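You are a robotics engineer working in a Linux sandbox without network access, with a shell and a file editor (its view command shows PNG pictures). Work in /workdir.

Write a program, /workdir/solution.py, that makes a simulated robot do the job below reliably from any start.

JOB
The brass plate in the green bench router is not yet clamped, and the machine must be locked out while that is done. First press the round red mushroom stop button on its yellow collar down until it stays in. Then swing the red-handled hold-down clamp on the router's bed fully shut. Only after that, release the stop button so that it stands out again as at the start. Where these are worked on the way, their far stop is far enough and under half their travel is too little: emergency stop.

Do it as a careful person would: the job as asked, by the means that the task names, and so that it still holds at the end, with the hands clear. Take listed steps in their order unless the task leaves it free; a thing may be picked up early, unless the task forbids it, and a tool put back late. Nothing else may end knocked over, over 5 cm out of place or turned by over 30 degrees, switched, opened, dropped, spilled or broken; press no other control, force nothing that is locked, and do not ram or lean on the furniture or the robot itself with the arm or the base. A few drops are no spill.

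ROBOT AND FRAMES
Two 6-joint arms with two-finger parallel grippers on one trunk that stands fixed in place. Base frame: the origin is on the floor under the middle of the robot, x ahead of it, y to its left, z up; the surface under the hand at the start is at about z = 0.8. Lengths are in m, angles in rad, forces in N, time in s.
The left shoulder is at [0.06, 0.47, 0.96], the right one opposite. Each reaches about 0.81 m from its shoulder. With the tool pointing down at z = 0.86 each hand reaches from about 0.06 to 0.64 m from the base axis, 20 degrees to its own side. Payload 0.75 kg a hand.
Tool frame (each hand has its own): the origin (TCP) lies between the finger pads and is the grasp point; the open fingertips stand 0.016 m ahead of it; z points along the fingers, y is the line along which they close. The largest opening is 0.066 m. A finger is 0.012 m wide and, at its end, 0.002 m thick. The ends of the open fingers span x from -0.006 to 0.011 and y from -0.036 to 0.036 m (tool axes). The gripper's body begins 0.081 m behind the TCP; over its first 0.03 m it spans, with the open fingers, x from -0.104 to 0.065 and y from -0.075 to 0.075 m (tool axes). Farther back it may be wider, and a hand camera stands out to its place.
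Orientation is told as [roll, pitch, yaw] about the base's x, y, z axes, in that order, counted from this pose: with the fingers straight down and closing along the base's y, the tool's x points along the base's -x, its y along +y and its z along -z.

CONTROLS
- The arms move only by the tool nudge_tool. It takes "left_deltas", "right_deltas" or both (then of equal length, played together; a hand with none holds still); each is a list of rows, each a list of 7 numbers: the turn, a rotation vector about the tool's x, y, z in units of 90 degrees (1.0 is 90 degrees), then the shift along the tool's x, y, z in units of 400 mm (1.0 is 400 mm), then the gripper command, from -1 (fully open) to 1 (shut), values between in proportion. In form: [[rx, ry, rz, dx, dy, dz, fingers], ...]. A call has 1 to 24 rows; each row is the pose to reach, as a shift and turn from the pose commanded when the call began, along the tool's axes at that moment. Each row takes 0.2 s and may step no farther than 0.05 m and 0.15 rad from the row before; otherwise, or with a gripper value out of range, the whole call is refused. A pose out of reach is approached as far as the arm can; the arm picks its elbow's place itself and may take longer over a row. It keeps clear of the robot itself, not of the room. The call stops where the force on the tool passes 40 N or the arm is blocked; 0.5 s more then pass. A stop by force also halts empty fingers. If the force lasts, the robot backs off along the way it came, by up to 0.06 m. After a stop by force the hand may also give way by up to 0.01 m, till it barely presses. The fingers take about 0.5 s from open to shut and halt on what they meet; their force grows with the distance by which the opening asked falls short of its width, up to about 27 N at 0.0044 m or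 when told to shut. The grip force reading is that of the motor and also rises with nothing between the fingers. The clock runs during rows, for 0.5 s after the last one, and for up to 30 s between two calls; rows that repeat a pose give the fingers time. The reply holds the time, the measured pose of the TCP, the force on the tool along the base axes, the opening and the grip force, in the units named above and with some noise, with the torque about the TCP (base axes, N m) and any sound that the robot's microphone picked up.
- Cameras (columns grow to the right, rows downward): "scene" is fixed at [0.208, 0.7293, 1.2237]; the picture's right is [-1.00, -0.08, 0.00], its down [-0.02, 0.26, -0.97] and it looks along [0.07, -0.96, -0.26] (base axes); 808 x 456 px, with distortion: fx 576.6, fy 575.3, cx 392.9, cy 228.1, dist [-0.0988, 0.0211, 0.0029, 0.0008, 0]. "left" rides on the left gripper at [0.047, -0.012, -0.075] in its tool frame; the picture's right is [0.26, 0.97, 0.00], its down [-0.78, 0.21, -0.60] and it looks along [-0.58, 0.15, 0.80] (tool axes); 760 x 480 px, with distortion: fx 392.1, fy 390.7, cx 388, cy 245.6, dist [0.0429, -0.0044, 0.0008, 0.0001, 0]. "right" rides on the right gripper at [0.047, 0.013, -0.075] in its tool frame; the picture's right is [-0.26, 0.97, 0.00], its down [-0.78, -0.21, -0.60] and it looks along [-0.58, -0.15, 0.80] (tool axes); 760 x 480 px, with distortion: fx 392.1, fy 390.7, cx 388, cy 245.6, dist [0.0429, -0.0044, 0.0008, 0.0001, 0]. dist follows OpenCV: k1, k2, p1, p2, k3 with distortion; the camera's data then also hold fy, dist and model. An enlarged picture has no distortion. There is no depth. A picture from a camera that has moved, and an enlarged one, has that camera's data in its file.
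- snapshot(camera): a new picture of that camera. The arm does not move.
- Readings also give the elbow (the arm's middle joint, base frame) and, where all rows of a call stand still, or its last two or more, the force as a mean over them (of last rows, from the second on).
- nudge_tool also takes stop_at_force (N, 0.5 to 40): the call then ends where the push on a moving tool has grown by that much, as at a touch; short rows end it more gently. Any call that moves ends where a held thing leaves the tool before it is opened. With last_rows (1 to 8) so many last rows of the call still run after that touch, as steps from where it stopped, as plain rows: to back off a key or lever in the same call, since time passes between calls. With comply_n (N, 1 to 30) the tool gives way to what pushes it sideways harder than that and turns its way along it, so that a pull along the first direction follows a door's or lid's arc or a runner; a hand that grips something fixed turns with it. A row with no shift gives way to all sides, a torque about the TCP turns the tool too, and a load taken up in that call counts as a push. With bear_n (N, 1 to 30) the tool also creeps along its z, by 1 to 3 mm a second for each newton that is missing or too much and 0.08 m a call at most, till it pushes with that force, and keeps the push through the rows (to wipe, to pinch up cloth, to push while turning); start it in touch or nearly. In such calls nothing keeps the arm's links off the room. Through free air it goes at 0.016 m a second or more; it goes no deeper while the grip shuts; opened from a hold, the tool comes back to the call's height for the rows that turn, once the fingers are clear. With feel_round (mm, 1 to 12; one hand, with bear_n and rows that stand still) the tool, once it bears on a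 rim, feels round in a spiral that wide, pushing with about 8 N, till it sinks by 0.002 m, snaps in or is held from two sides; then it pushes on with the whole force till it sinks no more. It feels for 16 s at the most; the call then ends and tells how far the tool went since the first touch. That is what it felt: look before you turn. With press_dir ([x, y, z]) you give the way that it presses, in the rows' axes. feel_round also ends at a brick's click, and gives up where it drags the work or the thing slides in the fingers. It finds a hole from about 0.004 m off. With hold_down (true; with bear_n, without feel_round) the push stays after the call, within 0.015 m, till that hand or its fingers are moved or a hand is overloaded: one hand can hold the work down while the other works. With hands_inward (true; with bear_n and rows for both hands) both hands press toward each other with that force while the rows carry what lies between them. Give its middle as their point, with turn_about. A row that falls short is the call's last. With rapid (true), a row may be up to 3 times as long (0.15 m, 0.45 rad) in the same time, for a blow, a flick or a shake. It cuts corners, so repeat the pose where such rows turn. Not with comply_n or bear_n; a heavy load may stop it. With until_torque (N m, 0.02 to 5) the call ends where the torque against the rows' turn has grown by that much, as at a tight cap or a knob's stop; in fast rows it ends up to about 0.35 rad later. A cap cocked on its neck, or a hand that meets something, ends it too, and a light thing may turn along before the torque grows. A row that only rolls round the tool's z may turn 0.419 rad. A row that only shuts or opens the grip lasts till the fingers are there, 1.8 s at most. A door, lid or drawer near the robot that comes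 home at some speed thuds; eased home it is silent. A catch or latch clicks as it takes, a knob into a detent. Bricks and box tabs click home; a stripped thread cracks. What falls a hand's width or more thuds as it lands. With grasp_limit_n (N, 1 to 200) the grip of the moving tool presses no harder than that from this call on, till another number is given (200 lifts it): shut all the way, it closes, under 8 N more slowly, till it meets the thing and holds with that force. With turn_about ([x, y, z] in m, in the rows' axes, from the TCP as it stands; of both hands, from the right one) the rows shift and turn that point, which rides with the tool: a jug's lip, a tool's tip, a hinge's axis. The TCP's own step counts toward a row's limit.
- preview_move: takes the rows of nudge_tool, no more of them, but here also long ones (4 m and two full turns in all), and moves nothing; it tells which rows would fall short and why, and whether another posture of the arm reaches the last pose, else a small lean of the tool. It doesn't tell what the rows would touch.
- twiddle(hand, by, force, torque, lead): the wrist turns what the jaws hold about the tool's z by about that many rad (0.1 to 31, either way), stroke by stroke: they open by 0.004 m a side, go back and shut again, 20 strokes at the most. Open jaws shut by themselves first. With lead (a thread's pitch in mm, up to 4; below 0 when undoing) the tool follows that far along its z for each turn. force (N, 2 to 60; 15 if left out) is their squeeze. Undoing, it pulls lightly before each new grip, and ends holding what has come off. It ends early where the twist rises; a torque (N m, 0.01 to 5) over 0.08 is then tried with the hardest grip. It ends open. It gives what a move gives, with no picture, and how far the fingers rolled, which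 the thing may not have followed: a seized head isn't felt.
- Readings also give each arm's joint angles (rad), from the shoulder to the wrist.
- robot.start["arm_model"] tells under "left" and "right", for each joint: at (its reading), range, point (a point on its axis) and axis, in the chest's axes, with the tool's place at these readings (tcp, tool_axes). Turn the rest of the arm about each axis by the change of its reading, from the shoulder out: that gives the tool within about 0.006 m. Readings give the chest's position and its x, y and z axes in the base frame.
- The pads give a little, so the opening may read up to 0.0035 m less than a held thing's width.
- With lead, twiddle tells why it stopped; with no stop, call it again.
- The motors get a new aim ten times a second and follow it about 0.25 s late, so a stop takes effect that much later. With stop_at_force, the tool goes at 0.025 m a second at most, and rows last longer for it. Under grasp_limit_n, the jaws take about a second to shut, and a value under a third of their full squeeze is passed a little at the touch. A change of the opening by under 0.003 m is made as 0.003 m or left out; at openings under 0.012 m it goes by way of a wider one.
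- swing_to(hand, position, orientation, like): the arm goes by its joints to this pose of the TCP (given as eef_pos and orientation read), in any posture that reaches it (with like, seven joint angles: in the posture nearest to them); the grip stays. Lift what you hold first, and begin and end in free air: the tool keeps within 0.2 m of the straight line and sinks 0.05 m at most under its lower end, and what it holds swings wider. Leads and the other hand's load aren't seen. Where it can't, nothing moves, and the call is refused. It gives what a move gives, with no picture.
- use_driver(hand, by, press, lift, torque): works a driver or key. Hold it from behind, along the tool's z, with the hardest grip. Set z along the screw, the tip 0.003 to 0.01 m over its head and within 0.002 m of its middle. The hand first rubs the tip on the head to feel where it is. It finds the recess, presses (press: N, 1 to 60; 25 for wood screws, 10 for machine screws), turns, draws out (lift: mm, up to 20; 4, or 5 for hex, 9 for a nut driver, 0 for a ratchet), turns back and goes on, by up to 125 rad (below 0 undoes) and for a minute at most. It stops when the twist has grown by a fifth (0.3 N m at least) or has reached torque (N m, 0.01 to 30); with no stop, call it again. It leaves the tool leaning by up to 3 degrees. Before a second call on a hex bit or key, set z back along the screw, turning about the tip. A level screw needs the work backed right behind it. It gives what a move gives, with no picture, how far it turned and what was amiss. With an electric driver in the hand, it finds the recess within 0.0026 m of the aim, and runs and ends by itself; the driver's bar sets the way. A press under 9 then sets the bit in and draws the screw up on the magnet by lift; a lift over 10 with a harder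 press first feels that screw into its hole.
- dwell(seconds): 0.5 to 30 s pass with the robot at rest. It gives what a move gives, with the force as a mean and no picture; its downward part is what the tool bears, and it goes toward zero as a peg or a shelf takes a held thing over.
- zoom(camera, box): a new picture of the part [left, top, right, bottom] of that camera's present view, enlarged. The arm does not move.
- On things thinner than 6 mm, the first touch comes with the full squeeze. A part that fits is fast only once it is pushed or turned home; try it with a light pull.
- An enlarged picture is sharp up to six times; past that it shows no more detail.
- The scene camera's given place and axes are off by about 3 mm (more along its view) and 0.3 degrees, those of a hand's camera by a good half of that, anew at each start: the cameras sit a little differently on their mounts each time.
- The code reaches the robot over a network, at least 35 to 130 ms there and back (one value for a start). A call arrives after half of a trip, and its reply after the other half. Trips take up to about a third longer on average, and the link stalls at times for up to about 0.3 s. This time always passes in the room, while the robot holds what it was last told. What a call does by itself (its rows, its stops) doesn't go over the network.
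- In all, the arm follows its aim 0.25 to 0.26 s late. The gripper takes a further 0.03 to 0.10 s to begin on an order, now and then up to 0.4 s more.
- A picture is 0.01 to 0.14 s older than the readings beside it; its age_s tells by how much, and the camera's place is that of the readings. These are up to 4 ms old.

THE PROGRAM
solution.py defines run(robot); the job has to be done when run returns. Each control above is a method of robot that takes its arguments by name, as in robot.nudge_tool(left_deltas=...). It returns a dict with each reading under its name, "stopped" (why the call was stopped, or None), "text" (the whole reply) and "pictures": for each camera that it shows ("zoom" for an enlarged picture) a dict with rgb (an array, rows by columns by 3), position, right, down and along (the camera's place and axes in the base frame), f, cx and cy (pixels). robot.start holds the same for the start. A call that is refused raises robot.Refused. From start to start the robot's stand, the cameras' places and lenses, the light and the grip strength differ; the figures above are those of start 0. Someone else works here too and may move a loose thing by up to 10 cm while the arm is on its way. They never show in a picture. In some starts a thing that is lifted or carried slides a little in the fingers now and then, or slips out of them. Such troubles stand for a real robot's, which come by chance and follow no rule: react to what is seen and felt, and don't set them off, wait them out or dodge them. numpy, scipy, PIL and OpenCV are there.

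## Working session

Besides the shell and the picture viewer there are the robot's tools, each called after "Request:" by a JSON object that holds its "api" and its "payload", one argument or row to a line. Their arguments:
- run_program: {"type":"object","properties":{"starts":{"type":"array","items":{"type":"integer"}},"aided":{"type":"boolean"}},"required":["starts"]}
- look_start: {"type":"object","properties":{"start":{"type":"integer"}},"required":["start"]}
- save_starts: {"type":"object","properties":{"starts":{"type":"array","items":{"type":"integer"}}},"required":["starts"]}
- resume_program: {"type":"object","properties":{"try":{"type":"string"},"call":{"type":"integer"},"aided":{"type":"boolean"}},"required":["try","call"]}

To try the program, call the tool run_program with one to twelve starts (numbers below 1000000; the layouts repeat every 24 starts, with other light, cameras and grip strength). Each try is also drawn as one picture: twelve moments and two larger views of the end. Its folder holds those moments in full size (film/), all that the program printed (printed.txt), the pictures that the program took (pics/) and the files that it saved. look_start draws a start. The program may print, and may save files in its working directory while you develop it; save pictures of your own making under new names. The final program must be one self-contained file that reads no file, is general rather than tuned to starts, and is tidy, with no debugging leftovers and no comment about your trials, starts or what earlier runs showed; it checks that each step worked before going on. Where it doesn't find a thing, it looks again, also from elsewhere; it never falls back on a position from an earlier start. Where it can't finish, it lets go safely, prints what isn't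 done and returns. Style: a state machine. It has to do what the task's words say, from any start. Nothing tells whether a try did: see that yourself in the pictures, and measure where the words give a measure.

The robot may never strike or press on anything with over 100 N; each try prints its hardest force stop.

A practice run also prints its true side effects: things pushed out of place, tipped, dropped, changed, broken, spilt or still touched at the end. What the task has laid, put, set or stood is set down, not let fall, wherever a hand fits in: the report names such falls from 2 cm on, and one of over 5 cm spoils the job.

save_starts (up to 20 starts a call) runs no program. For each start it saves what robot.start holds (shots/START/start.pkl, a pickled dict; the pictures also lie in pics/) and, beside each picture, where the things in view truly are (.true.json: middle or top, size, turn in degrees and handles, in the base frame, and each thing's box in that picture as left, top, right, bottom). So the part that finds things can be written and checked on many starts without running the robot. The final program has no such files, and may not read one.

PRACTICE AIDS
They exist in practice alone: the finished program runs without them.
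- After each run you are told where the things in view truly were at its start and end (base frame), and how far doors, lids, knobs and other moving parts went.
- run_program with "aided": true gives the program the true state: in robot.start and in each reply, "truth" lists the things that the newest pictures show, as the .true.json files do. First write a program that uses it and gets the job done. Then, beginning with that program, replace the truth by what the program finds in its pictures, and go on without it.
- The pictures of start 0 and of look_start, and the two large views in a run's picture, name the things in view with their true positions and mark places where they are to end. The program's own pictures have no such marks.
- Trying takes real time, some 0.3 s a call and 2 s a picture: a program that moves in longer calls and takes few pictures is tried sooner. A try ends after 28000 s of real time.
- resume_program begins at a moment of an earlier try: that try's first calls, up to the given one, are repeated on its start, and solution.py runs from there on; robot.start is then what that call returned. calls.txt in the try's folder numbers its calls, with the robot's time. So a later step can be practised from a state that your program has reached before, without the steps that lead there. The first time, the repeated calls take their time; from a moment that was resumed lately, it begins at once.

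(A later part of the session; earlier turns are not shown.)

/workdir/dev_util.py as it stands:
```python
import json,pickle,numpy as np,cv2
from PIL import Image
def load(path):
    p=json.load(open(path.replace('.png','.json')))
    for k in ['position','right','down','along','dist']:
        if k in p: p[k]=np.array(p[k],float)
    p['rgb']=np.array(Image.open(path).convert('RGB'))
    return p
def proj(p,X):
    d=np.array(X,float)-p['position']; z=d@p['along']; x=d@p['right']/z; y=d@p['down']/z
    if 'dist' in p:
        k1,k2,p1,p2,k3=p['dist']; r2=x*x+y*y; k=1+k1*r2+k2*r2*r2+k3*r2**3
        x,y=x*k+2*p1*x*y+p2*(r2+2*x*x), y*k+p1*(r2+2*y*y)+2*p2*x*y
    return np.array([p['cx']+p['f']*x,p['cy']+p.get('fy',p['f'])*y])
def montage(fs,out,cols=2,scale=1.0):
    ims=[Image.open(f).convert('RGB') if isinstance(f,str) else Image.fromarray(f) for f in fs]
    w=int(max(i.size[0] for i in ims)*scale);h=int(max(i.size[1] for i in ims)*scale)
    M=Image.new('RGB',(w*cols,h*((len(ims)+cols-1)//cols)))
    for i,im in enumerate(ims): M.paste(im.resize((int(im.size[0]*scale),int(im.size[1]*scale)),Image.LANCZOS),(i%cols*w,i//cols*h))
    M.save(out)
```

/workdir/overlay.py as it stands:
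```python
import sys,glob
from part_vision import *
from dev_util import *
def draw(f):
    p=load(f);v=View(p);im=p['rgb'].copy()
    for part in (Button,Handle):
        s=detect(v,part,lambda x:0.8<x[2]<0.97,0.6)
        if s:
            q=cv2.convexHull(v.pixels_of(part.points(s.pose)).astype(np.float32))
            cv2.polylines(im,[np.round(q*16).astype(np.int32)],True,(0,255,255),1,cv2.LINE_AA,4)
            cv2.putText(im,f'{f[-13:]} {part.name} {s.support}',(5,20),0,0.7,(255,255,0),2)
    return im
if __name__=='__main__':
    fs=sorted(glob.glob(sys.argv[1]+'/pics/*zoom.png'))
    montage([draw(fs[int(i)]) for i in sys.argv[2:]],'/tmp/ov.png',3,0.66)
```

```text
start 1005: the program ran to its end; ended at 109 s after 123 calls; force stops 0; side effects: none; picture: runs/014_start1005/film.png
truly, at the start (base frame, m): emergency stop middle [0.289, -0.171, 0.873], slid to 0.0 (shut 0.0, open 0.006); router hold-down middle [0.42, 0.092, 0.9], turned to 63.0 degrees (shut 0.0, open 63.0); router motor lead middle [0.502, -0.149, 1.079]; router spindle key middle [0.265, -0.116, 0.857], slid to -0.0 (shut 0.0, open 0.002); hold-down pad middle [0.42, 0.042, 0.903], slid to -0.0 (shut 0.0, open 0.002); router head middle [0.491, -0.11, 1.005], slid to 0.0 (shut 0.0, open 0.038); router probe key middle [0.265, -0.086, 0.857], slid to -0.0 (shut 0.0, open 0.002); router start key middle [0.265, -0.146, 0.857], slid to -0.0 (shut 0.0, open 0.002); router power switch middle [0.279, 0.15, 0.86], turned to -0.0 degrees (shut 0.0, open 24.0); router home key middle [0.265, -0.056, 0.857], slid to -0.0 (shut 0.0, open 0.002); hold-down link middle [0.42, 0.071, 0.888], turned to -99.8 degrees (shut 0.0, open -100.0); hold-down arm middle [0.42, 0.05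, 0.887], turned to 80.3 degrees (shut 0.0, open 81.0); router head handwheel middle [0.528, -0.11, 1.086], turned to 0.0 degrees (shut 0.0, open 360.0); router chuck middle [0.48, -0.11, 0.949], turned to 0.0 degrees (shut 0.0, open 360.0); router collet nut middle [0.48, -0.11, 0.932], turned 90.0 degrees; router engraving point middle [0.48, -0.11, 0.919], turned 90.0 degrees
truly, at the end (base frame, m): emergency stop middle [0.289, -0.171, 0.873], slid to 0.0 (shut 0.0, open 0.006); router hold-down middle [0.42, 0.068, 0.888], turned to -0.0 degrees (shut 0.0, open 63.0); router motor lead middle [0.502, -0.149, 1.079]; router power switch middle [0.279, 0.15, 0.86], turned to -0.0 degrees (shut 0.0, open 24.0); router start key middle [0.265, -0.146, 0.857], slid to -0.0 (shut 0.0, open 0.002); router spindle key middle [0.265, -0.116, 0.857], slid to -0.0 (shut 0.0, open 0.002); router head middle [0.491, -0.11, 1.005], slid to 0.0 (shut 0.0, open 0.038); router probe key middle [0.265, -0.086, 0.857], slid to -0.0 (shut 0.0, open 0.002); router chuck middle [0.48, -0.11, 0.949], turned to 0.0 degrees (shut 0.0, open 360.0); router head handwheel middle [0.528, -0.11, 1.086], turned to 0.0 degrees (shut 0.0, open 360.0); router home key middle [0.265, -0.056, 0.857], slid to -0.0 (shut 0.0, open 0.002); router collet nut middle [0.48, -0.11, 0.932], turned 90.0 degrees; router engraving point middle [0.48, -0.11, 0.919], turned 90.0 degrees; hold-down link middle [0.42, 0.058, 0.879], turned to 0.0 degrees (shut 0.0, open -100.0); chip brush middle [0.328, -0.255, 0.808], turned 0.0 degrees; hold-down arm middle [0.42, 0.039, 0.874], turned to 0.0 degrees (shut 0.0, open 81.0)
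truly, parts that move: emergency stop slides from 0 (shut) to 6 (open) mm: 0 at the start, 0 to 6 on the way, 0 at the end; router hold-down turns from 0 (shut) to 63 (open) degrees: 63 at the start, -0 to 63 on the way, -0 at the end; router spindle key slides from 0 (shut) to 2 (open) mm: -0 at the start, -0 to -0 on the way, -0 at the end; hold-down pad slides from 0 (shut) to 2 (open) mm: -0 at the start, -0 to 0.8 on the way, 0.7 at the end; router head slides from 0 (shut) to 38 (open) mm: 0 at the start, 0 to 0 on the way, 0 at the end; router probe key slides from 0 (shut) to 2 (open) mm: -0 at the start, -0 to -0 on the way, -0 at the end; router start key slides from 0 (shut) to 2 (open) mm: -0 at the start, -0 to -0 on the way, -0 at the end; router power switch turns from 0 (shut) to 24 (open) degrees: -0 at the start, -0 to -0 on the way, -0 at the end
The stop button is 5.9 mm in.
The clamp's handle is 0.1 degrees short of shut.
The stop button is 0.1 mm in.
Done: the clamp was shut under lock-out, and the stop button is released.

start 1006: the program ran to its end; ended at 119 s after 126 calls; force stops 0; side effects: none; picture: runs/014_start1006/film.png
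truly, at the start (base frame, m): emergency stop middle [0.289, -0.221, 0.873], slid to 0.0 (shut 0.0, open 0.006); router hold-down middle [0.42, 0.042, 0.9], turned to 63.0 degrees (shut 0.0, open 63.0); router motor lead middle [0.502, -0.199, 1.079]; router head middle [0.491, -0.16, 1.005], slid to 0.0 (shut 0.0, open 0.038); router head handwheel middle [0.528, -0.16, 1.086], turned to 0.0 degrees (shut 0.0, open 360.0); router chuck middle [0.48, -0.16, 0.949], turned to 0.0 degrees (shut 0.0, open 360.0); router power switch middle [0.279, 0.1, 0.86], turned to -0.0 degrees (shut 0.0, open 24.0); router collet nut middle [0.48, -0.16, 0.932], turned 90.0 degrees; router spindle key middle [0.265, -0.166, 0.857], slid to -0.0 (shut 0.0, open 0.002); router start key middle [0.265, -0.196, 0.857], slid to -0.0 (shut 0.0, open 0.002); router probe key middle [0.265, -0.136, 0.857], slid to -0.0 (shut 0.0, open 0.002); router engraving point middle [0.48, -0.16, 0.919], turned 90.0 degrees; router home key middle [0.265, -0.106, 0.857], slid to -0.0 (shut 0.0, open 0.002); router carriage middle [0.546, -0.16, 1.013], slid to 0.11 (shut -0.12, open 0.12); hold-down link middle [0.42, 0.021, 0.888], turned to -99.8 degrees (shut 0.0, open -100.0); hold-down arm middle [0.42, 0.0, 0.887], turned to 80.3 degrees (shut 0.0, open 81.0)
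truly, at the end (base frame, m): emergency stop middle [0.289, -0.221, 0.873], slid to -0.0 (shut 0.0, open 0.006); router hold-down middle [0.42, 0.018, 0.888], turned to -0.0 degrees (shut 0.0, open 63.0); router motor lead middle [0.502, -0.199, 1.079]; router head middle [0.491, -0.16, 1.005], slid to 0.0 (shut 0.0, open 0.038); router head handwheel middle [0.528, -0.16, 1.086], turned to 0.0 degrees (shut 0.0, open 360.0); router start key middle [0.265, -0.196, 0.857], slid to -0.0 (shut 0.0, open 0.002); router chuck middle [0.48, -0.16, 0.949], turned to 0.0 degrees (shut 0.0, open 360.0); router power switch middle [0.279, 0.1, 0.86], turned to -0.0 degrees (shut 0.0, open 24.0); router spindle key middle [0.265, -0.166, 0.857], slid to -0.0 (shut 0.0, open 0.002); router collet nut middle [0.48, -0.16, 0.932], turned 90.0 degrees; router engraving point middle [0.48, -0.16, 0.919], turned 90.0 degrees; router probe key middle [0.265, -0.136, 0.857], slid to -0.0 (shut 0.0, open 0.002); router carriage middle [0.546, -0.16, 1.013], slid to 0.11 (shut -0.12, open 0.12); chip brush middle [0.328, -0.305, 0.808], turned 0.0 degrees; router home key middle [0.265, -0.106, 0.857], slid to -0.0 (shut 0.0, open 0.002); router carriage handwheel middle [0.555, -0.154, 1.0], turned to 9900.0 degrees (shut 0.0, open 360.0)
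truly, parts that move: emergency stop slides from 0 (shut) to 6 (open) mm: 0 at the start, 0 to 6 on the way, -0 at the end; router hold-down turns from 0 (shut) to 63 (open) degrees: 63 at the start, -0 to 63 on the way, -0 at the end; router head slides from 0 (shut) to 38 (open) mm: 0 at the start, 0 to 0 on the way, 0 at the end; router head handwheel turns from 0 (shut) to 360 (open) degrees: 0 at the start, 0 to 0 on the way, 0 at the end; router chuck turns from 0 (shut) to 360 (open) degrees: 0 at the start, 0 to 0 on the way, 0 at the end; router power switch turns from 0 (shut) to 24 (open) degrees: -0 at the start, -0 to -0 on the way, -0 at the end; router spindle key slides from 0 (shut) to 2 (open) mm: -0 at the start, -0 to -0 on the way, -0 at the end; router start key slides from 0 (shut) to 2 (open) mm: -0 at the start, -0 to -0 on the way, -0 at the end
The stop button is 6.0 mm in.
The clamp's handle is -0.3 degrees short of shut.
The stop button is 0.1 mm in.
Done: the clamp was shut under lock-out, and the stop button is released.

start 1007: the program ran to its end; ended at 115 s after 125 calls; force stops 0; side effects: none; picture: runs/014_start1007/film.png
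truly, at the start (base frame, m): emergency stop middle [0.289, -0.171, 0.873], slid to 0.0 (shut 0.0, open 0.006); router hold-down middle [0.42, 0.092, 0.9], turned to 63.0 degrees (shut 0.0, open 63.0); router motor lead middle [0.502, -0.149, 1.079]; router head middle [0.491, -0.11, 1.005], slid to 0.0 (shut 0.0, open 0.038); router head handwheel middle [0.528, -0.11, 1.086], turned to 0.0 degrees (shut 0.0, open 360.0); router chuck middle [0.48, -0.11, 0.949], turned to 0.0 degrees (shut 0.0, open 360.0); router power switch middle [0.279, 0.15, 0.86], turned to -0.0 degrees (shut 0.0, open 24.0); router start key middle [0.265, -0.146, 0.857], slid to -0.0 (shut 0.0, open 0.002); router collet nut middle [0.48, -0.11, 0.932], turned 90.0 degrees; router spindle key middle [0.265, -0.116, 0.857], slid to -0.0 (shut 0.0, open 0.002); router engraving point middle [0.48, -0.11, 0.919], turned 90.0 degrees; router carriage middle [0.546, -0.11, 1.013], slid to 0.11 (shut -0.12, open 0.12); hold-down link middle [0.42, 0.071, 0.888], turned to -99.8 degrees (shut 0.0, open -100.0); router probe key middle [0.265, -0.086, 0.857], slid to -0.0 (shut 0.0, open 0.002); hold-down arm middle [0.42, 0.05, 0.887], turned to 80.3 degrees (shut 0.0, open 81.0); router home key middle [0.265, -0.056, 0.857], slid to -0.0 (shut 0.0, open 0.002)
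truly, at the end (base frame, m): emergency stop middle [0.289, -0.171, 0.873], slid to -0.0 (shut 0.0, open 0.006); router hold-down middle [0.42, 0.068, 0.888], turned to -0.0 degrees (shut 0.0, open 63.0); router motor lead middle [0.502, -0.149, 1.079]; router power switch middle [0.279, 0.15, 0.86], turned to -0.0 degrees (shut 0.0, open 24.0); router head middle [0.491, -0.11, 1.005], slid to 0.0 (shut 0.0, open 0.038); router start key middle [0.265, -0.146, 0.857], slid to -0.0 (shut 0.0, open 0.002); router head handwheel middle [0.528, -0.11, 1.086], turned to 0.0 degrees (shut 0.0, open 360.0); router chuck middle [0.48, -0.11, 0.949], turned to 0.0 degrees (shut 0.0, open 360.0); chip brush middle [0.328, -0.255, 0.808], turned 0.0 degrees; router collet nut middle [0.48, -0.11, 0.932], turned 90.0 degrees; router spindle key middle [0.265, -0.116, 0.857], slid to -0.0 (shut 0.0, open 0.002); router engraving point middle [0.48, -0.11, 0.919], turned 90.0 degrees; end mill middle [0.365, -0.479, 0.873], turned -96.0 degrees; router carriage middle [0.546, -0.11, 1.013], slid to 0.11 (shut -0.12, open 0.12); blue burr case lid middle [0.284, -0.5, 0.885], turned to -0.0 degrees (shut 0.0, open 175.0); end mill middle [0.365, -0.484, 0.873], turned 84.0 degrees
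truly, parts that move: emergency stop slides from 0 (shut) to 6 (open) mm: 0 at the start, 0 to 6 on the way, -0 at the end; router hold-down turns from 0 (shut) to 63 (open) degrees: 63 at the start, -0 to 63 on the way, -0 at the end; router head slides from 0 (shut) to 38 (open) mm: 0 at the start, 0 to 0 on the way, 0 at the end; router head handwheel turns from 0 (shut) to 360 (open) degrees: 0 at the start, 0 to 0 on the way, 0 at the end; router chuck turns from 0 (shut) to 360 (open) degrees: 0 at the start, 0 to 0 on the way, 0 at the end; router power switch turns from 0 (shut) to 24 (open) degrees: -0 at the start, -0 to -0 on the way, -0 at the end; router start key slides from 0 (shut) to 2 (open) mm: -0 at the start, -0 to -0 on the way, -0 at the end; router spindle key slides from 0 (shut) to 2 (open) mm: -0 at the start, -0 to -0 on the way, -0 at the end
The stop button is 5.8 mm in.
The clamp's handle is -0.8 degrees short of shut.
The stop button is -0.1 mm in.
Done: the clamp was shut under lock-out, and the stop button is released.

start 5000: the program ran to its end; ended at 112 s after 126 calls; force stops 0; side effects: none; picture: runs/014_start5000/film.png
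truly, at the start (base frame, m): emergency stop middle [0.289, -0.171, 0.873], slid to 0.0 (shut 0.0, open 0.006); router hold-down middle [0.42, 0.092, 0.9], turned to 63.0 degrees (shut 0.0, open 63.0); router spindle key middle [0.265, -0.116, 0.857], slid to -0.0 (shut 0.0, open 0.002); router motor lead middle [0.502, -0.15, 1.079]; router start key middle [0.265, -0.146, 0.857], slid to -0.0 (shut 0.0, open 0.002); router probe key middle [0.265, -0.086, 0.857], slid to -0.0 (shut 0.0, open 0.002); router power switch middle [0.279, 0.15, 0.86], turned to -0.0 degrees (shut 0.0, open 24.0); router head middle [0.491, -0.11, 1.005], slid to 0.0 (shut 0.0, open 0.038); router home key middle [0.265, -0.056, 0.857], slid to -0.0 (shut 0.0, open 0.002); hold-down pad middle [0.42, 0.042, 0.903], slid to -0.0 (shut 0.0, open 0.002); hold-down link middle [0.42, 0.071, 0.888], turned to -99.8 degrees (shut 0.0, open -100.0); hold-down arm middle [0.42, 0.05, 0.887], turned to 80.3 degrees (shut 0.0, open 81.0); router chuck middle [0.48, -0.11, 0.949], turned to 0.0 degrees (shut 0.0, open 360.0); router head handwheel middle [0.528, -0.11, 1.086], turned to 0.0 degrees (shut 0.0, open 360.0); router collet nut middle [0.48, -0.11, 0.932], turned 90.0 degrees; router engraving point middle [0.48, -0.11, 0.919], turned 90.0 degrees
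truly, at the end (base frame, m): emergency stop middle [0.289, -0.171, 0.873], slid to -0.0 (shut 0.0, open 0.006); router hold-down middle [0.42, 0.068, 0.888], turned to -0.0 degrees (shut 0.0, open 63.0); router start key middle [0.265, -0.146, 0.857], slid to -0.0 (shut 0.0, open 0.002); router power switch middle [0.279, 0.15, 0.86], turned to -0.0 degrees (shut 0.0, open 24.0); router motor lead middle [0.502, -0.15, 1.079]; router spindle key middle [0.265, -0.116, 0.857], slid to -0.0 (shut 0.0, open 0.002); router head middle [0.491, -0.11, 1.005], slid to 0.0 (shut 0.0, open 0.038); router probe key middle [0.265, -0.086, 0.857], slid to -0.0 (shut 0.0, open 0.002); router chuck middle [0.48, -0.11, 0.949], turned to 0.0 degrees (shut 0.0, open 360.0); router home key middle [0.265, -0.056, 0.857], slid to -0.0 (shut 0.0, open 0.002); router head handwheel middle [0.528, -0.11, 1.086], turned to 0.0 degrees (shut 0.0, open 360.0); router collet nut middle [0.48, -0.11, 0.932], turned 90.0 degrees; router engraving point middle [0.48, -0.11, 0.919], turned 90.0 degrees; chip brush middle [0.328, -0.255, 0.808], turned 0.0 degrees; hold-down link middle [0.42, 0.057, 0.879], turned to 0.0 degrees (shut 0.0, open -100.0); router carriage middle [0.546, -0.11, 1.013], slid to 0.11 (shut -0.12, open 0.12)
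truly, parts that move: emergency stop slides from 0 (shut) to 6 (open) mm: 0 at the start, 0 to 6 on the way, -0 at the end; router hold-down turns from 0 (shut) to 63 (open) degrees: 63 at the start, -0 to 63 on the way, -0 at the end; router spindle key slides from 0 (shut) to 2 (open) mm: -0 at the start, -0 to -0 on the way, -0 at the end; router start key slides from 0 (shut) to 2 (open) mm: -0 at the start, -0 to -0 on the way, -0 at the end; router probe key slides from 0 (shut) to 2 (open) mm: -0 at the start, -0 to -0 on the way, -0 at the end; router power switch turns from 0 (shut) to 24 (open) degrees: -0 at the start, -0 to -0 on the way, -0 at the end; router head slides from 0 (shut) to 38 (open) mm: 0 at the start, 0 to 0 on the way, 0 at the end; router home key slides from 0 (shut) to 2 (open) mm: -0 at the start, -0 to -0 on the way, -0 at the end
The stop button is 5.8 mm in.
The clamp's handle is -1.1 degrees short of shut.
The stop button is -0.0 mm in.
Done: the clamp was shut under lock-out, and the stop button is released.

start 20011: the program ran to its end; ended at 111 s after 127 calls; force stops 0; side effects: none; picture: runs/014_start20011/film.png
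truly, at the start (base frame, m): emergency stop middle [0.289, -0.171, 0.873], slid to 0.0 (shut 0.0, open 0.006); router hold-down middle [0.42, 0.092, 0.9], turned to 63.0 degrees (shut 0.0, open 63.0); router motor lead middle [0.502, -0.149, 1.079]; router head middle [0.491, -0.11, 1.005], slid to 0.0 (shut 0.0, open 0.038); router head handwheel middle [0.528, -0.11, 1.086], turned to 0.0 degrees (shut 0.0, open 360.0); router chuck middle [0.48, -0.11, 0.949], turned to 0.0 degrees (shut 0.0, open 360.0); router power switch middle [0.279, 0.15, 0.86], turned to -0.0 degrees (shut 0.0, open 24.0); hold-down pad middle [0.42, 0.042, 0.903], slid to -0.0 (shut 0.0, open 0.002); router start key middle [0.265, -0.146, 0.857], slid to -0.0 (shut 0.0, open 0.002); router collet nut middle [0.48, -0.11, 0.932], turned 90.0 degrees; router spindle key middle [0.265, -0.116, 0.857], slid to -0.0 (shut 0.0, open 0.002); hold-down link middle [0.42, 0.071, 0.888], turned to -99.8 degrees (shut 0.0, open -100.0); router engraving point middle [0.48, -0.11, 0.919], turned 90.0 degrees; hold-down arm middle [0.42, 0.05, 0.887], turned to 80.3 degrees (shut 0.0, open 81.0); router carriage middle [0.546, -0.11, 1.013], slid to 0.11 (shut -0.12, open 0.12); router probe key middle [0.265, -0.086, 0.857], slid to -0.0 (shut 0.0, open 0.002)
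truly, at the end (base frame, m): emergency stop middle [0.289, -0.171, 0.873], slid to -0.0 (shut 0.0, open 0.006); router hold-down middle [0.42, 0.068, 0.888], turned to -0.0 degrees (shut 0.0, open 63.0); router motor lead middle [0.502, -0.149, 1.079]; router power switch middle [0.279, 0.15, 0.86], turned to -0.0 degrees (shut 0.0, open 24.0); router head middle [0.491, -0.11, 1.005], slid to 0.0 (shut 0.0, open 0.038); router start key middle [0.265, -0.146, 0.857], slid to -0.0 (shut 0.0, open 0.002); router head handwheel middle [0.528, -0.11, 1.086], turned to 0.0 degrees (shut 0.0, open 360.0); router chuck middle [0.48, -0.11, 0.949], turned to 0.0 degrees (shut 0.0, open 360.0); chip brush middle [0.328, -0.255, 0.808], turned 0.0 degrees; router collet nut middle [0.48, -0.11, 0.932], turned 90.0 degrees; router spindle key middle [0.265, -0.116, 0.857], slid to -0.0 (shut 0.0, open 0.002); router engraving point middle [0.48, -0.11, 0.919], turned 90.0 degrees; hold-down link middle [0.42, 0.058, 0.879], turned to 0.0 degrees (shut 0.0, open -100.0); router carriage middle [0.546, -0.11, 1.013], slid to 0.11 (shut -0.12, open 0.12); router probe key middle [0.265, -0.086, 0.857], slid to -0.0 (shut 0.0, open 0.002); end mill middle [0.365, -0.479, 0.873], turned -96.0 degrees
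truly, parts that move: emergency stop slides from 0 (shut) to 6 (open) mm: 0 at the start, 0 to 6 on the way, -0 at the end; router hold-down turns from 0 (shut) to 63 (open) degrees: 63 at the start, -0 to 63 on the way, -0 at the end; router head slides from 0 (shut) to 38 (open) mm: 0 at the start, 0 to 0 on the way, 0 at the end; router head handwheel turns from 0 (shut) to 360 (open) degrees: 0 at the start, 0 to 0 on the way, 0 at the end; router chuck turns from 0 (shut) to 360 (open) degrees: 0 at the start, 0 to 0 on the way, 0 at the end; router power switch turns from 0 (shut) to 24 (open) degrees: -0 at the start, -0 to -0 on the way, -0 at the end; hold-down pad slides from 0 (shut) to 2 (open) mm: -0 at the start, -0 to 0.7 on the way, 0.7 at the end; router start key slides from 0 (shut) to 2 (open) mm: -0 at the start, -0 to -0 on the way, -0 at the end
The stop button is 5.7 mm in.
The clamp's handle is -0.0 degrees short of shut.
The stop button is -0.3 mm in.
Done: the clamp was shut under lock-out, and the stop button is released.

start 77777: the program ran to its end; ended at 107 s after 122 calls; force stops 0; side effects: none; picture: runs/014_start77777/film.png
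truly, at the start (base frame, m): emergency stop middle [0.289, -0.171, 0.873], slid to 0.0 (shut 0.0, open 0.006); router hold-down middle [0.42, 0.092, 0.9], turned to 63.0 degrees (shut 0.0, open 63.0); router power switch middle [0.279, 0.15, 0.86], turned to -0.0 degrees (shut 0.0, open 24.0); router motor lead middle [0.502, -0.15, 1.079]; hold-down pad middle [0.42, 0.042, 0.903], slid to -0.0 (shut 0.0, open 0.002); hold-down link middle [0.42, 0.071, 0.888], turned to -99.8 degrees (shut 0.0, open -100.0); router head middle [0.491, -0.11, 1.005], slid to 0.0 (shut 0.0, open 0.038); router spindle key middle [0.265, -0.116, 0.857], slid to -0.0 (shut 0.0, open 0.002); router start key middle [0.265, -0.146, 0.857], slid to -0.0 (shut 0.0, open 0.002); hold-down arm middle [0.42, 0.05, 0.887], turned to 80.3 degrees (shut 0.0, open 81.0); router probe key middle [0.265, -0.086, 0.857], slid to -0.0 (shut 0.0, open 0.002); router head handwheel middle [0.528, -0.11, 1.086], turned to 0.0 degrees (shut 0.0, open 360.0); router home key middle [0.265, -0.056, 0.857], slid to -0.0 (shut 0.0, open 0.002); router chuck middle [0.48, -0.11, 0.949], turned to 0.0 degrees (shut 0.0, open 360.0); router collet nut middle [0.48, -0.11, 0.932], turned 90.0 degrees; brass blank middle [0.42, 0.0, 0.866], turned -90.0 degrees
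truly, at the end (base frame, m): emergency stop middle [0.289, -0.171, 0.873], slid to 0.0 (shut 0.0, open 0.006); router hold-down middle [0.42, 0.068, 0.888], turned to -0.0 degrees (shut 0.0, open 63.0); router power switch middle [0.279, 0.15, 0.86], turned to -0.0 degrees (shut 0.0, open 24.0); router motor lead middle [0.502, -0.15, 1.079]; router start key middle [0.265, -0.146, 0.857], slid to -0.0 (shut 0.0, open 0.002); router spindle key middle [0.265, -0.116, 0.857], slid to -0.0 (shut 0.0, open 0.002); router head middle [0.491, -0.11, 1.005], slid to 0.0 (shut 0.0, open 0.038); router probe key middle [0.265, -0.086, 0.857], slid to -0.0 (shut 0.0, open 0.002); router head handwheel middle [0.528, -0.11, 1.086], turned to 0.0 degrees (shut 0.0, open 360.0); router chuck middle [0.48, -0.11, 0.949], turned to 0.0 degrees (shut 0.0, open 360.0); router home key middle [0.265, -0.056, 0.857], slid to -0.0 (shut 0.0, open 0.002); hold-down link middle [0.42, 0.057, 0.879], turned to 0.0 degrees (shut 0.0, open -100.0); router collet nut middle [0.48, -0.11, 0.932], turned 90.0 degrees; router engraving point middle [0.48, -0.11, 0.919], turned 90.0 degrees; chip brush middle [0.328, -0.255, 0.808], turned 0.0 degrees; hold-down arm middle [0.42, 0.039, 0.874], turned to 0.0 degrees (shut 0.0, open 81.0)
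truly, parts that move: emergency stop slides from 0 (shut) to 6 (open) mm: 0 at the start, 0 to 6 on the way, 0 at the end; router hold-down turns from 0 (shut) to 63 (open) degrees: 63 at the start, -0 to 63 on the way, -0 at the end; router power switch turns from 0 (shut) to 24 (open) degrees: -0 at the start, -0 to -0 on the way, -0 at the end; hold-down pad slides from 0 (shut) to 2 (open) mm: -0 at the start, -0 to 0.8 on the way, 0.7 at the end; hold-down link turns from 0 (shut) to -100 (open) degrees: -99.8 at the start, -99.8 to 0 on the way, 0 at the end; router head slides from 0 (shut) to 38 (open) mm: 0 at the start, 0 to 0 on the way, 0 at the end; router spindle key slides from 0 (shut) to 2 (open) mm: -0 at the start, -0 to -0 on the way, -0 at the end; router start key slides from 0 (shut) to 2 (open) mm: -0 at the start, -0 to -0 on the way, -0 at the end
The stop button is 5.9 mm in.
The clamp's handle is -0.8 degrees short of shut.
The stop button is 0.1 mm in.
Done: the clamp was shut under lock-out, and the stop button is released.

start 123456: the program ran to its end; ended at 112 s after 127 calls; force stops 0; side effects: none; picture: runs/014_start123456/film.png
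truly, at the start (base frame, m): emergency stop middle [0.289, -0.121, 0.873], slid to 0.0 (shut 0.0, open 0.006); router hold-down middle [0.42, 0.142, 0.9], turned to 63.0 degrees (shut 0.0, open 63.0); router motor lead middle [0.502, -0.1, 1.079]; router head middle [0.491, -0.06, 1.005], slid to 0.0 (shut 0.0, open 0.038); router start key middle [0.265, -0.096, 0.857], slid to -0.0 (shut 0.0, open 0.002); router spindle key middle [0.265, -0.066, 0.857], slid to -0.0 (shut 0.0, open 0.002); router probe key middle [0.265, -0.036, 0.857], slid to -0.0 (shut 0.0, open 0.002); router head handwheel middle [0.528, -0.06, 1.086], turned to 0.0 degrees (shut 0.0, open 360.0); router chuck middle [0.48, -0.06, 0.949], turned to 0.0 degrees (shut 0.0, open 360.0); router home key middle [0.265, -0.006, 0.857], slid to -0.0 (shut 0.0, open 0.002); router collet nut middle [0.48, -0.06, 0.932], turned 90.0 degrees; router engraving point middle [0.48, -0.06, 0.919], turned 90.0 degrees; router carriage middle [0.546, -0.06, 1.013], slid to 0.11 (shut -0.12, open 0.12); hold-down pad middle [0.42, 0.092, 0.903], slid to -0.0 (shut 0.0, open 0.002); router power switch middle [0.279, 0.2, 0.86], turned to -0.0 degrees (shut 0.0, open 24.0); router carriage handwheel middle [0.555, -0.054, 1.0], turned to 9900.0 degrees (shut 0.0, open 360.0)
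truly, at the end (base frame, m): emergency stop middle [0.289, -0.121, 0.873], slid to -0.0 (shut 0.0, open 0.006); router hold-down middle [0.42, 0.118, 0.888], turned to -0.0 degrees (shut 0.0, open 63.0); router motor lead middle [0.502, -0.1, 1.079]; router start key middle [0.265, -0.096, 0.857], slid to -0.0 (shut 0.0, open 0.002); router head middle [0.491, -0.06, 1.005], slid to 0.0 (shut 0.0, open 0.038); router spindle key middle [0.265, -0.066, 0.857], slid to -0.0 (shut 0.0, open 0.002); router chuck middle [0.48, -0.06, 0.949], turned to 0.0 degrees (shut 0.0, open 360.0); router head handwheel middle [0.528, -0.06, 1.086], turned to 0.0 degrees (shut 0.0, open 360.0); router probe key middle [0.265, -0.036, 0.857], slid to -0.0 (shut 0.0, open 0.002); router power switch middle [0.279, 0.2, 0.86], turned to -0.0 degrees (shut 0.0, open 24.0); router collet nut middle [0.48, -0.06, 0.932], turned 90.0 degrees; router engraving point middle [0.48, -0.06, 0.919], turned 90.0 degrees; chip brush middle [0.328, -0.205, 0.808], turned 0.0 degrees; router home key middle [0.265, -0.006, 0.857], slid to -0.0 (shut 0.0, open 0.002); router carriage middle [0.546, -0.06, 1.013], slid to 0.11 (shut -0.12, open 0.12); router carriage handwheel middle [0.555, -0.054, 1.0], turned to 9900.0 degrees (shut 0.0, open 360.0)
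truly, parts that move: emergency stop slides from 0 (shut) to 6 (open) mm: 0 at the start, 0 to 6 on the way, -0 at the end; router hold-down turns from 0 (shut) to 63 (open) degrees: 63 at the start, -0 to 63 on the way, -0 at the end; router head slides from 0 (shut) to 38 (open) mm: 0 at the start, 0 to 0 on the way, 0 at the end; router start key slides from 0 (shut) to 2 (open) mm: -0 at the start, -0 to -0 on the way, -0 at the end; router spindle key slides from 0 (shut) to 2 (open) mm: -0 at the start, -0 to -0 on the way, -0 at the end; router probe key slides from 0 (shut) to 2 (open) mm: -0 at the start, -0 to -0 on the way, -0 at the end; router head handwheel turns from 0 (shut) to 360 (open) degrees: 0 at the start, 0 to 0 on the way, 0 at the end; router chuck turns from 0 (shut) to 360 (open) degrees: 0 at the start, 0 to 0 on the way, 0 at the end
The stop button is 5.7 mm in.
The clamp's handle is -0.1 degrees short of shut.
The stop button is -0.2 mm in.
Done: the clamp was shut under lock-out, and the stop button is released.

start 400002: the program ran to its end; ended at 113 s after 125 calls; force stops 0; side effects: none; picture: runs/014_start400002/film.png
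truly, at the start (base frame, m): emergency stop middle [0.289, -0.221, 0.873], slid to 0.0 (shut 0.0, open 0.006); router hold-down middle [0.42, 0.042, 0.9], turned to 63.0 degrees (shut 0.0, open 63.0); router motor lead middle [0.502, -0.2, 1.079]; router head middle [0.491, -0.16, 1.005], slid to 0.0 (shut 0.0, open 0.038); router head handwheel middle [0.528, -0.16, 1.086], turned to 0.0 degrees (shut 0.0, open 360.0); router chuck middle [0.48, -0.16, 0.949], turned to 0.0 degrees (shut 0.0, open 360.0); hold-down pad middle [0.42, -0.008, 0.903], slid to -0.0 (shut 0.0, open 0.002); router spindle key middle [0.265, -0.166, 0.857], slid to -0.0 (shut 0.0, open 0.002); router collet nut middle [0.48, -0.16, 0.932], turned 90.0 degrees; router start key middle [0.265, -0.196, 0.857], slid to -0.0 (shut 0.0, open 0.002); router power switch middle [0.279, 0.1, 0.86], turned to -0.0 degrees (shut 0.0, open 24.0); router probe key middle [0.265, -0.136, 0.857], slid to -0.0 (shut 0.0, open 0.002); router engraving point middle [0.48, -0.16, 0.919], turned 90.0 degrees; hold-down link middle [0.42, 0.021, 0.888], turned to -99.8 degrees (shut 0.0, open -100.0); router home key middle [0.265, -0.106, 0.857], slid to -0.0 (shut 0.0, open 0.002); hold-down arm middle [0.42, 0.0, 0.887], turned to 80.3 degrees (shut 0.0, open 81.0)
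truly, at the end (base frame, m): emergency stop middle [0.289, -0.221, 0.873], slid to -0.0 (shut 0.0, open 0.006); router hold-down middle [0.42, 0.018, 0.888], turned to -0.0 degrees (shut 0.0, open 63.0); router motor lead middle [0.502, -0.2, 1.079]; router head middle [0.491, -0.16, 1.005], slid to 0.0 (shut 0.0, open 0.038); router power switch middle [0.279, 0.1, 0.86], turned to -0.0 degrees (shut 0.0, open 24.0); router start key middle [0.265, -0.196, 0.857], slid to -0.0 (shut 0.0, open 0.002); router head handwheel middle [0.528, -0.16, 1.086], turned to 0.0 degrees (shut 0.0, open 360.0); router chuck middle [0.48, -0.16, 0.949], turned to 0.0 degrees (shut 0.0, open 360.0); router spindle key middle [0.265, -0.166, 0.857], slid to -0.0 (shut 0.0, open 0.002); router collet nut middle [0.48, -0.16, 0.932], turned 90.0 degrees; router engraving point middle [0.48, -0.16, 0.919], turned 90.0 degrees; router probe key middle [0.265, -0.136, 0.857], slid to -0.0 (shut 0.0, open 0.002); router carriage middle [0.546, -0.16, 1.013], slid to 0.11 (shut -0.12, open 0.12); chip brush middle [0.328, -0.305, 0.808], turned 0.0 degrees; router home key middle [0.265, -0.106, 0.857], slid to -0.0 (shut 0.0, open 0.002); router carriage handwheel middle [0.555, -0.154, 1.0], turned to 9900.0 degrees (shut 0.0, open 360.0)
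truly, parts that move: emergency stop slides from 0 (shut) to 6 (open) mm: 0 at the start, 0 to 6 on the way, -0 at the end; router hold-down turns from 0 (shut) to 63 (open) degrees: 63 at the start, -0 to 63 on the way, -0 at the end; router head slides from 0 (shut) to 38 (open) mm: 0 at the start, 0 to 0 on the way, 0 at the end; router head handwheel turns from 0 (shut) to 360 (open) degrees: 0 at the start, 0 to 0 on the way, 0 at the end; router chuck turns from 0 (shut) to 360 (open) degrees: 0 at the start, 0 to 0 on the way, 0 at the end; hold-down pad slides from 0 (shut) to 2 (open) mm: -0 at the start, -0 to 0.7 on the way, 0.7 at the end; router spindle key slides from 0 (shut) to 2 (open) mm: -0 at the start, -0 to -0 on the way, -0 at the end; router start key slides from 0 (shut) to 2 (open) mm: -0 at the start, -0 to -0 on the way, -0 at the end
The stop button is 5.6 mm in.
The clamp's handle is -0.1 degrees short of shut.
The stop button is -0.2 mm in.
Done: the clamp was shut under lock-out, and the stop button is released.

start 987654: the program ran to its end; ended at 108 s after 125 calls; force stops 0; side effects: none; picture: runs/014_start987654/film.png
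truly, at the start (base frame, m): emergency stop middle [0.289, -0.121, 0.873], slid to 0.0 (shut 0.0, open 0.006); router hold-down middle [0.42, 0.142, 0.9], turned to 63.0 degrees (shut 0.0, open 63.0); router motor lead middle [0.502, -0.099, 1.079]; router head middle [0.491, -0.06, 1.005], slid to 0.0 (shut 0.0, open 0.038); router power switch middle [0.279, 0.2, 0.86], turned to -0.0 degrees (shut 0.0, open 24.0); router start key middle [0.265, -0.096, 0.857], slid to -0.0 (shut 0.0, open 0.002); router spindle key middle [0.265, -0.066, 0.857], slid to -0.0 (shut 0.0, open 0.002); router probe key middle [0.265, -0.036, 0.857], slid to -0.0 (shut 0.0, open 0.002); router head handwheel middle [0.528, -0.06, 1.086], turned to 0.0 degrees (shut 0.0, open 360.0); router chuck middle [0.48, -0.06, 0.949], turned to 0.0 degrees (shut 0.0, open 360.0); hold-down pad middle [0.42, 0.092, 0.903], slid to -0.0 (shut 0.0, open 0.002); hold-down link middle [0.42, 0.121, 0.888], turned to -99.8 degrees (shut 0.0, open -100.0); router home key middle [0.265, -0.006, 0.857], slid to -0.0 (shut 0.0, open 0.002); hold-down arm middle [0.42, 0.1, 0.887], turned to 80.3 degrees (shut 0.0, open 81.0); router collet nut middle [0.48, -0.06, 0.932], turned 90.0 degrees; router engraving point middle [0.48, -0.06, 0.919], turned 90.0 degrees
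truly, at the end (base frame, m): emergency stop middle [0.289, -0.121, 0.873], slid to -0.0 (shut 0.0, open 0.006); router hold-down middle [0.42, 0.118, 0.888], turned to -0.0 degrees (shut 0.0, open 63.0); router motor lead middle [0.502, -0.099, 1.079]; router start key middle [0.265, -0.096, 0.857], slid to -0.0 (shut 0.0, open 0.002); router power switch middle [0.279, 0.2, 0.86], turned to -0.0 degrees (shut 0.0, open 24.0); router head middle [0.491, -0.06, 1.005], slid to 0.0 (shut 0.0, open 0.038); router spindle key middle [0.265, -0.066, 0.857], slid to -0.0 (shut 0.0, open 0.002); router chuck middle [0.48, -0.06, 0.949], turned to 0.0 degrees (shut 0.0, open 360.0); router head handwheel middle [0.528, -0.06, 1.086], turned to 0.0 degrees (shut 0.0, open 360.0); router probe key middle [0.265, -0.036, 0.857], slid to -0.0 (shut 0.0, open 0.002); router collet nut middle [0.48, -0.06, 0.932], turned 90.0 degrees; chip brush middle [0.328, -0.205, 0.808], turned 0.0 degrees; router engraving point middle [0.48, -0.06, 0.919], turned 90.0 degrees; router home key middle [0.265, -0.006, 0.857], slid to -0.0 (shut 0.0, open 0.002); router carriage middle [0.546, -0.06, 1.013], slid to 0.11 (shut -0.12, open 0.12); hold-down link middle [0.42, 0.108, 0.879], turned to 0.0 degrees (shut 0.0, open -100.0)
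truly, parts that move: emergency stop slides from 0 (shut) to 6 (open) mm: 0 at the start, 0 to 6 on the way, -0 at the end; router hold-down turns from 0 (shut) to 63 (open) degrees: 63 at the start, -0 to 63 on the way, -0 at the end; router head slides from 0 (shut) to 38 (open) mm: 0 at the start, 0 to 0 on the way, 0 at the end; router power switch turns from 0 (shut) to 24 (open) degrees: -0 at the start, -0 to -0 on the way, -0 at the end; router start key slides from 0 (shut) to 2 (open) mm: -0 at the start, -0 to -0 on the way, -0 at the end; router spindle key slides from 0 (shut) to 2 (open) mm: -0 at the start, -0 to -0 on the way, -0 at the end; router probe key slides from 0 (shut) to 2 (open) mm: -0 at the start, -0 to -0 on the way, -0 at the end; router head handwheel turns from 0 (shut) to 360 (open) degrees: 0 at the start, 0 to 0 on the way, 0 at the end
The stop button is 6.1 mm in.
The clamp's handle is -0.6 degrees short of shut.
The stop button is -0.1 mm in.
Done: the clamp was shut under lock-out, and the stop button is released.
```

```bash
cd /workdir && cp solution.py /tmp/final_solution.py && cat > /tmp/o6.py <<'E'
import sys;sys.path.insert(0,'/workdir')
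from overlay import *
fs=[]
for d in ('runs/014_start1004','runs/014_start400002'):
    Z=[f for f in sorted(glob.glob(d+'/pics/*zoom.png')) if load(f)['position'][1]>0 and load(f)['along'][1]<-0.3]
    fs+=[Z[-3],Z[-1]]
montage(fs,'/tmp/ov.png',2,0.8)
E
python3 /tmp/o6.py
```

```text
(no output)
```

View /tmp/ov.png

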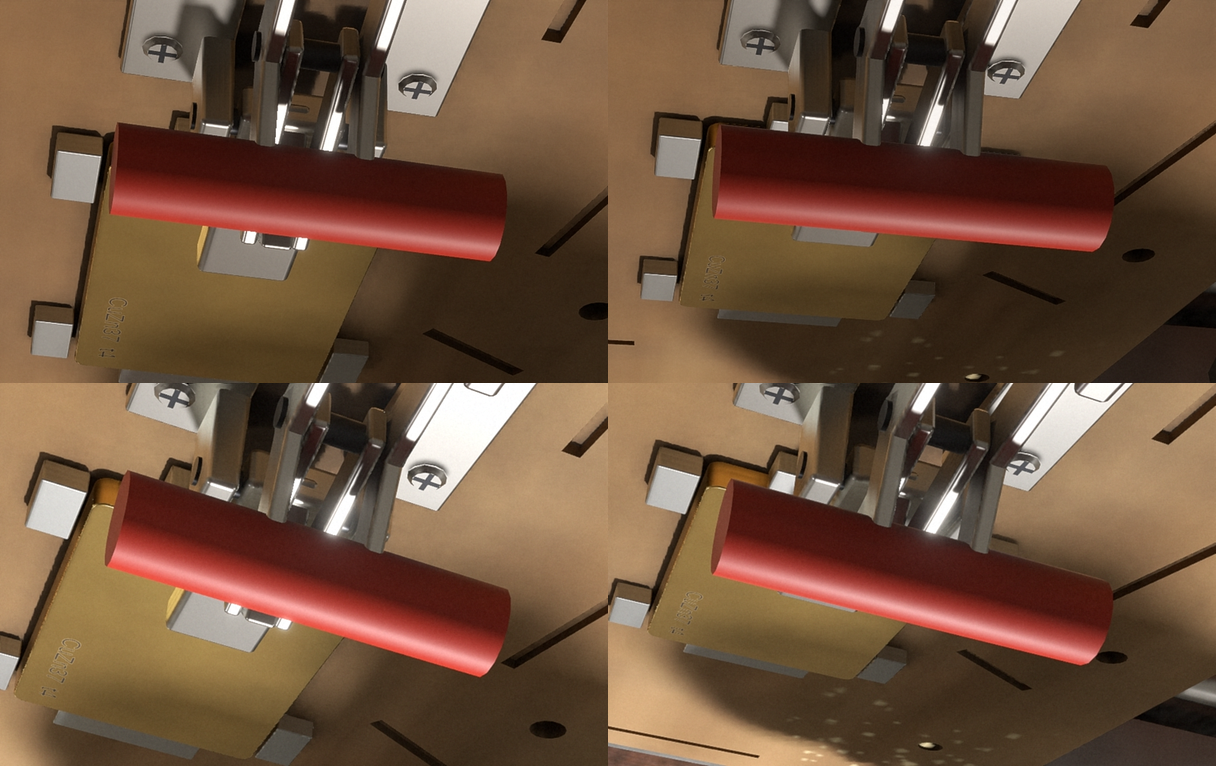

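View /workdir/runs/014_start1004/film.png

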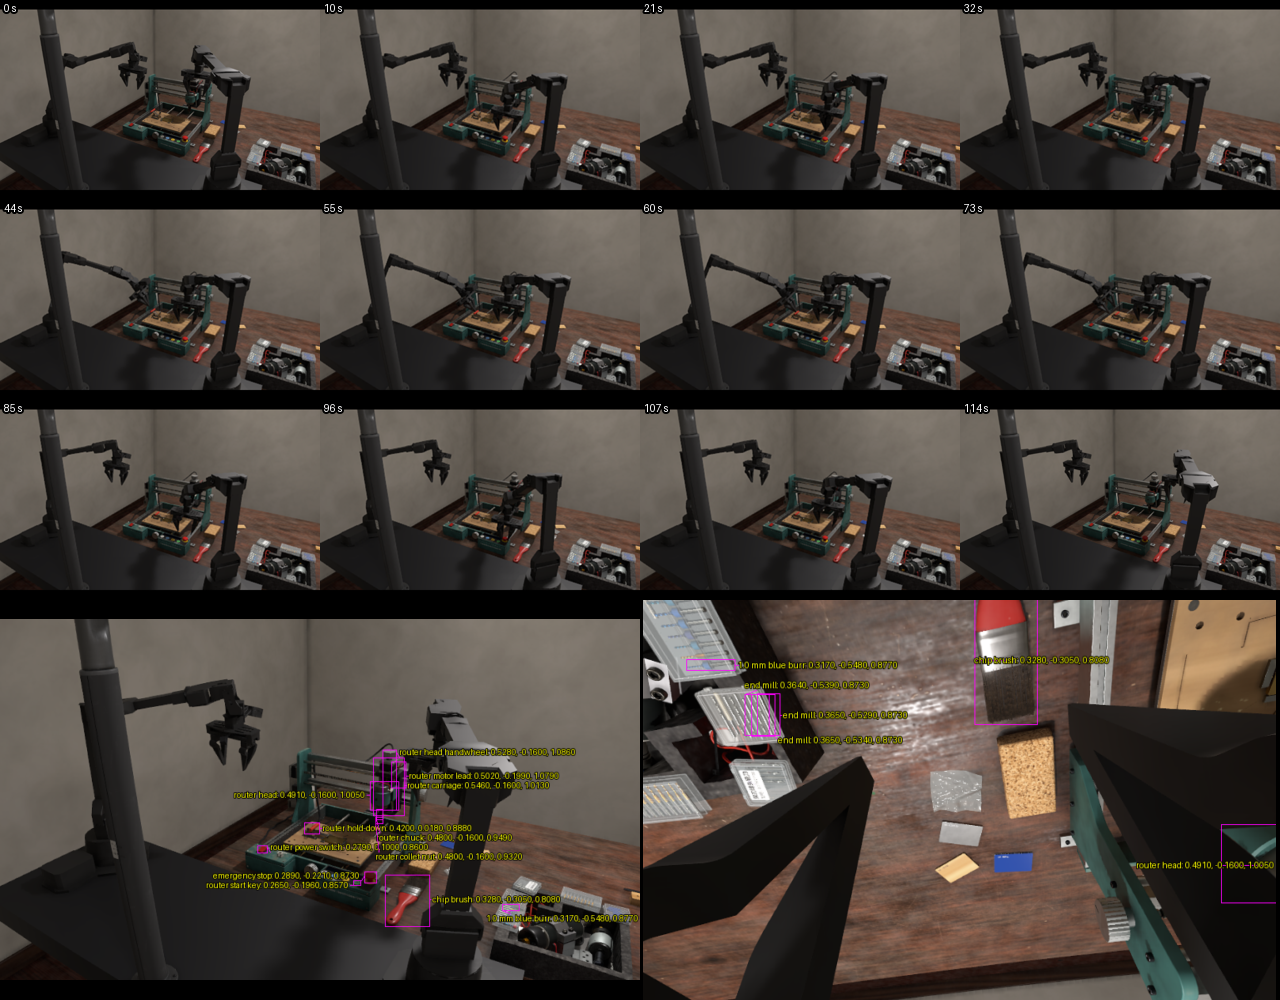

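```bash
cd /workdir && cmp solution.py runs/014_start1004/solution.py && echo identical && tail -4 solution.py
```

```text
identical


def run(robot):
    Job(robot).run()
```

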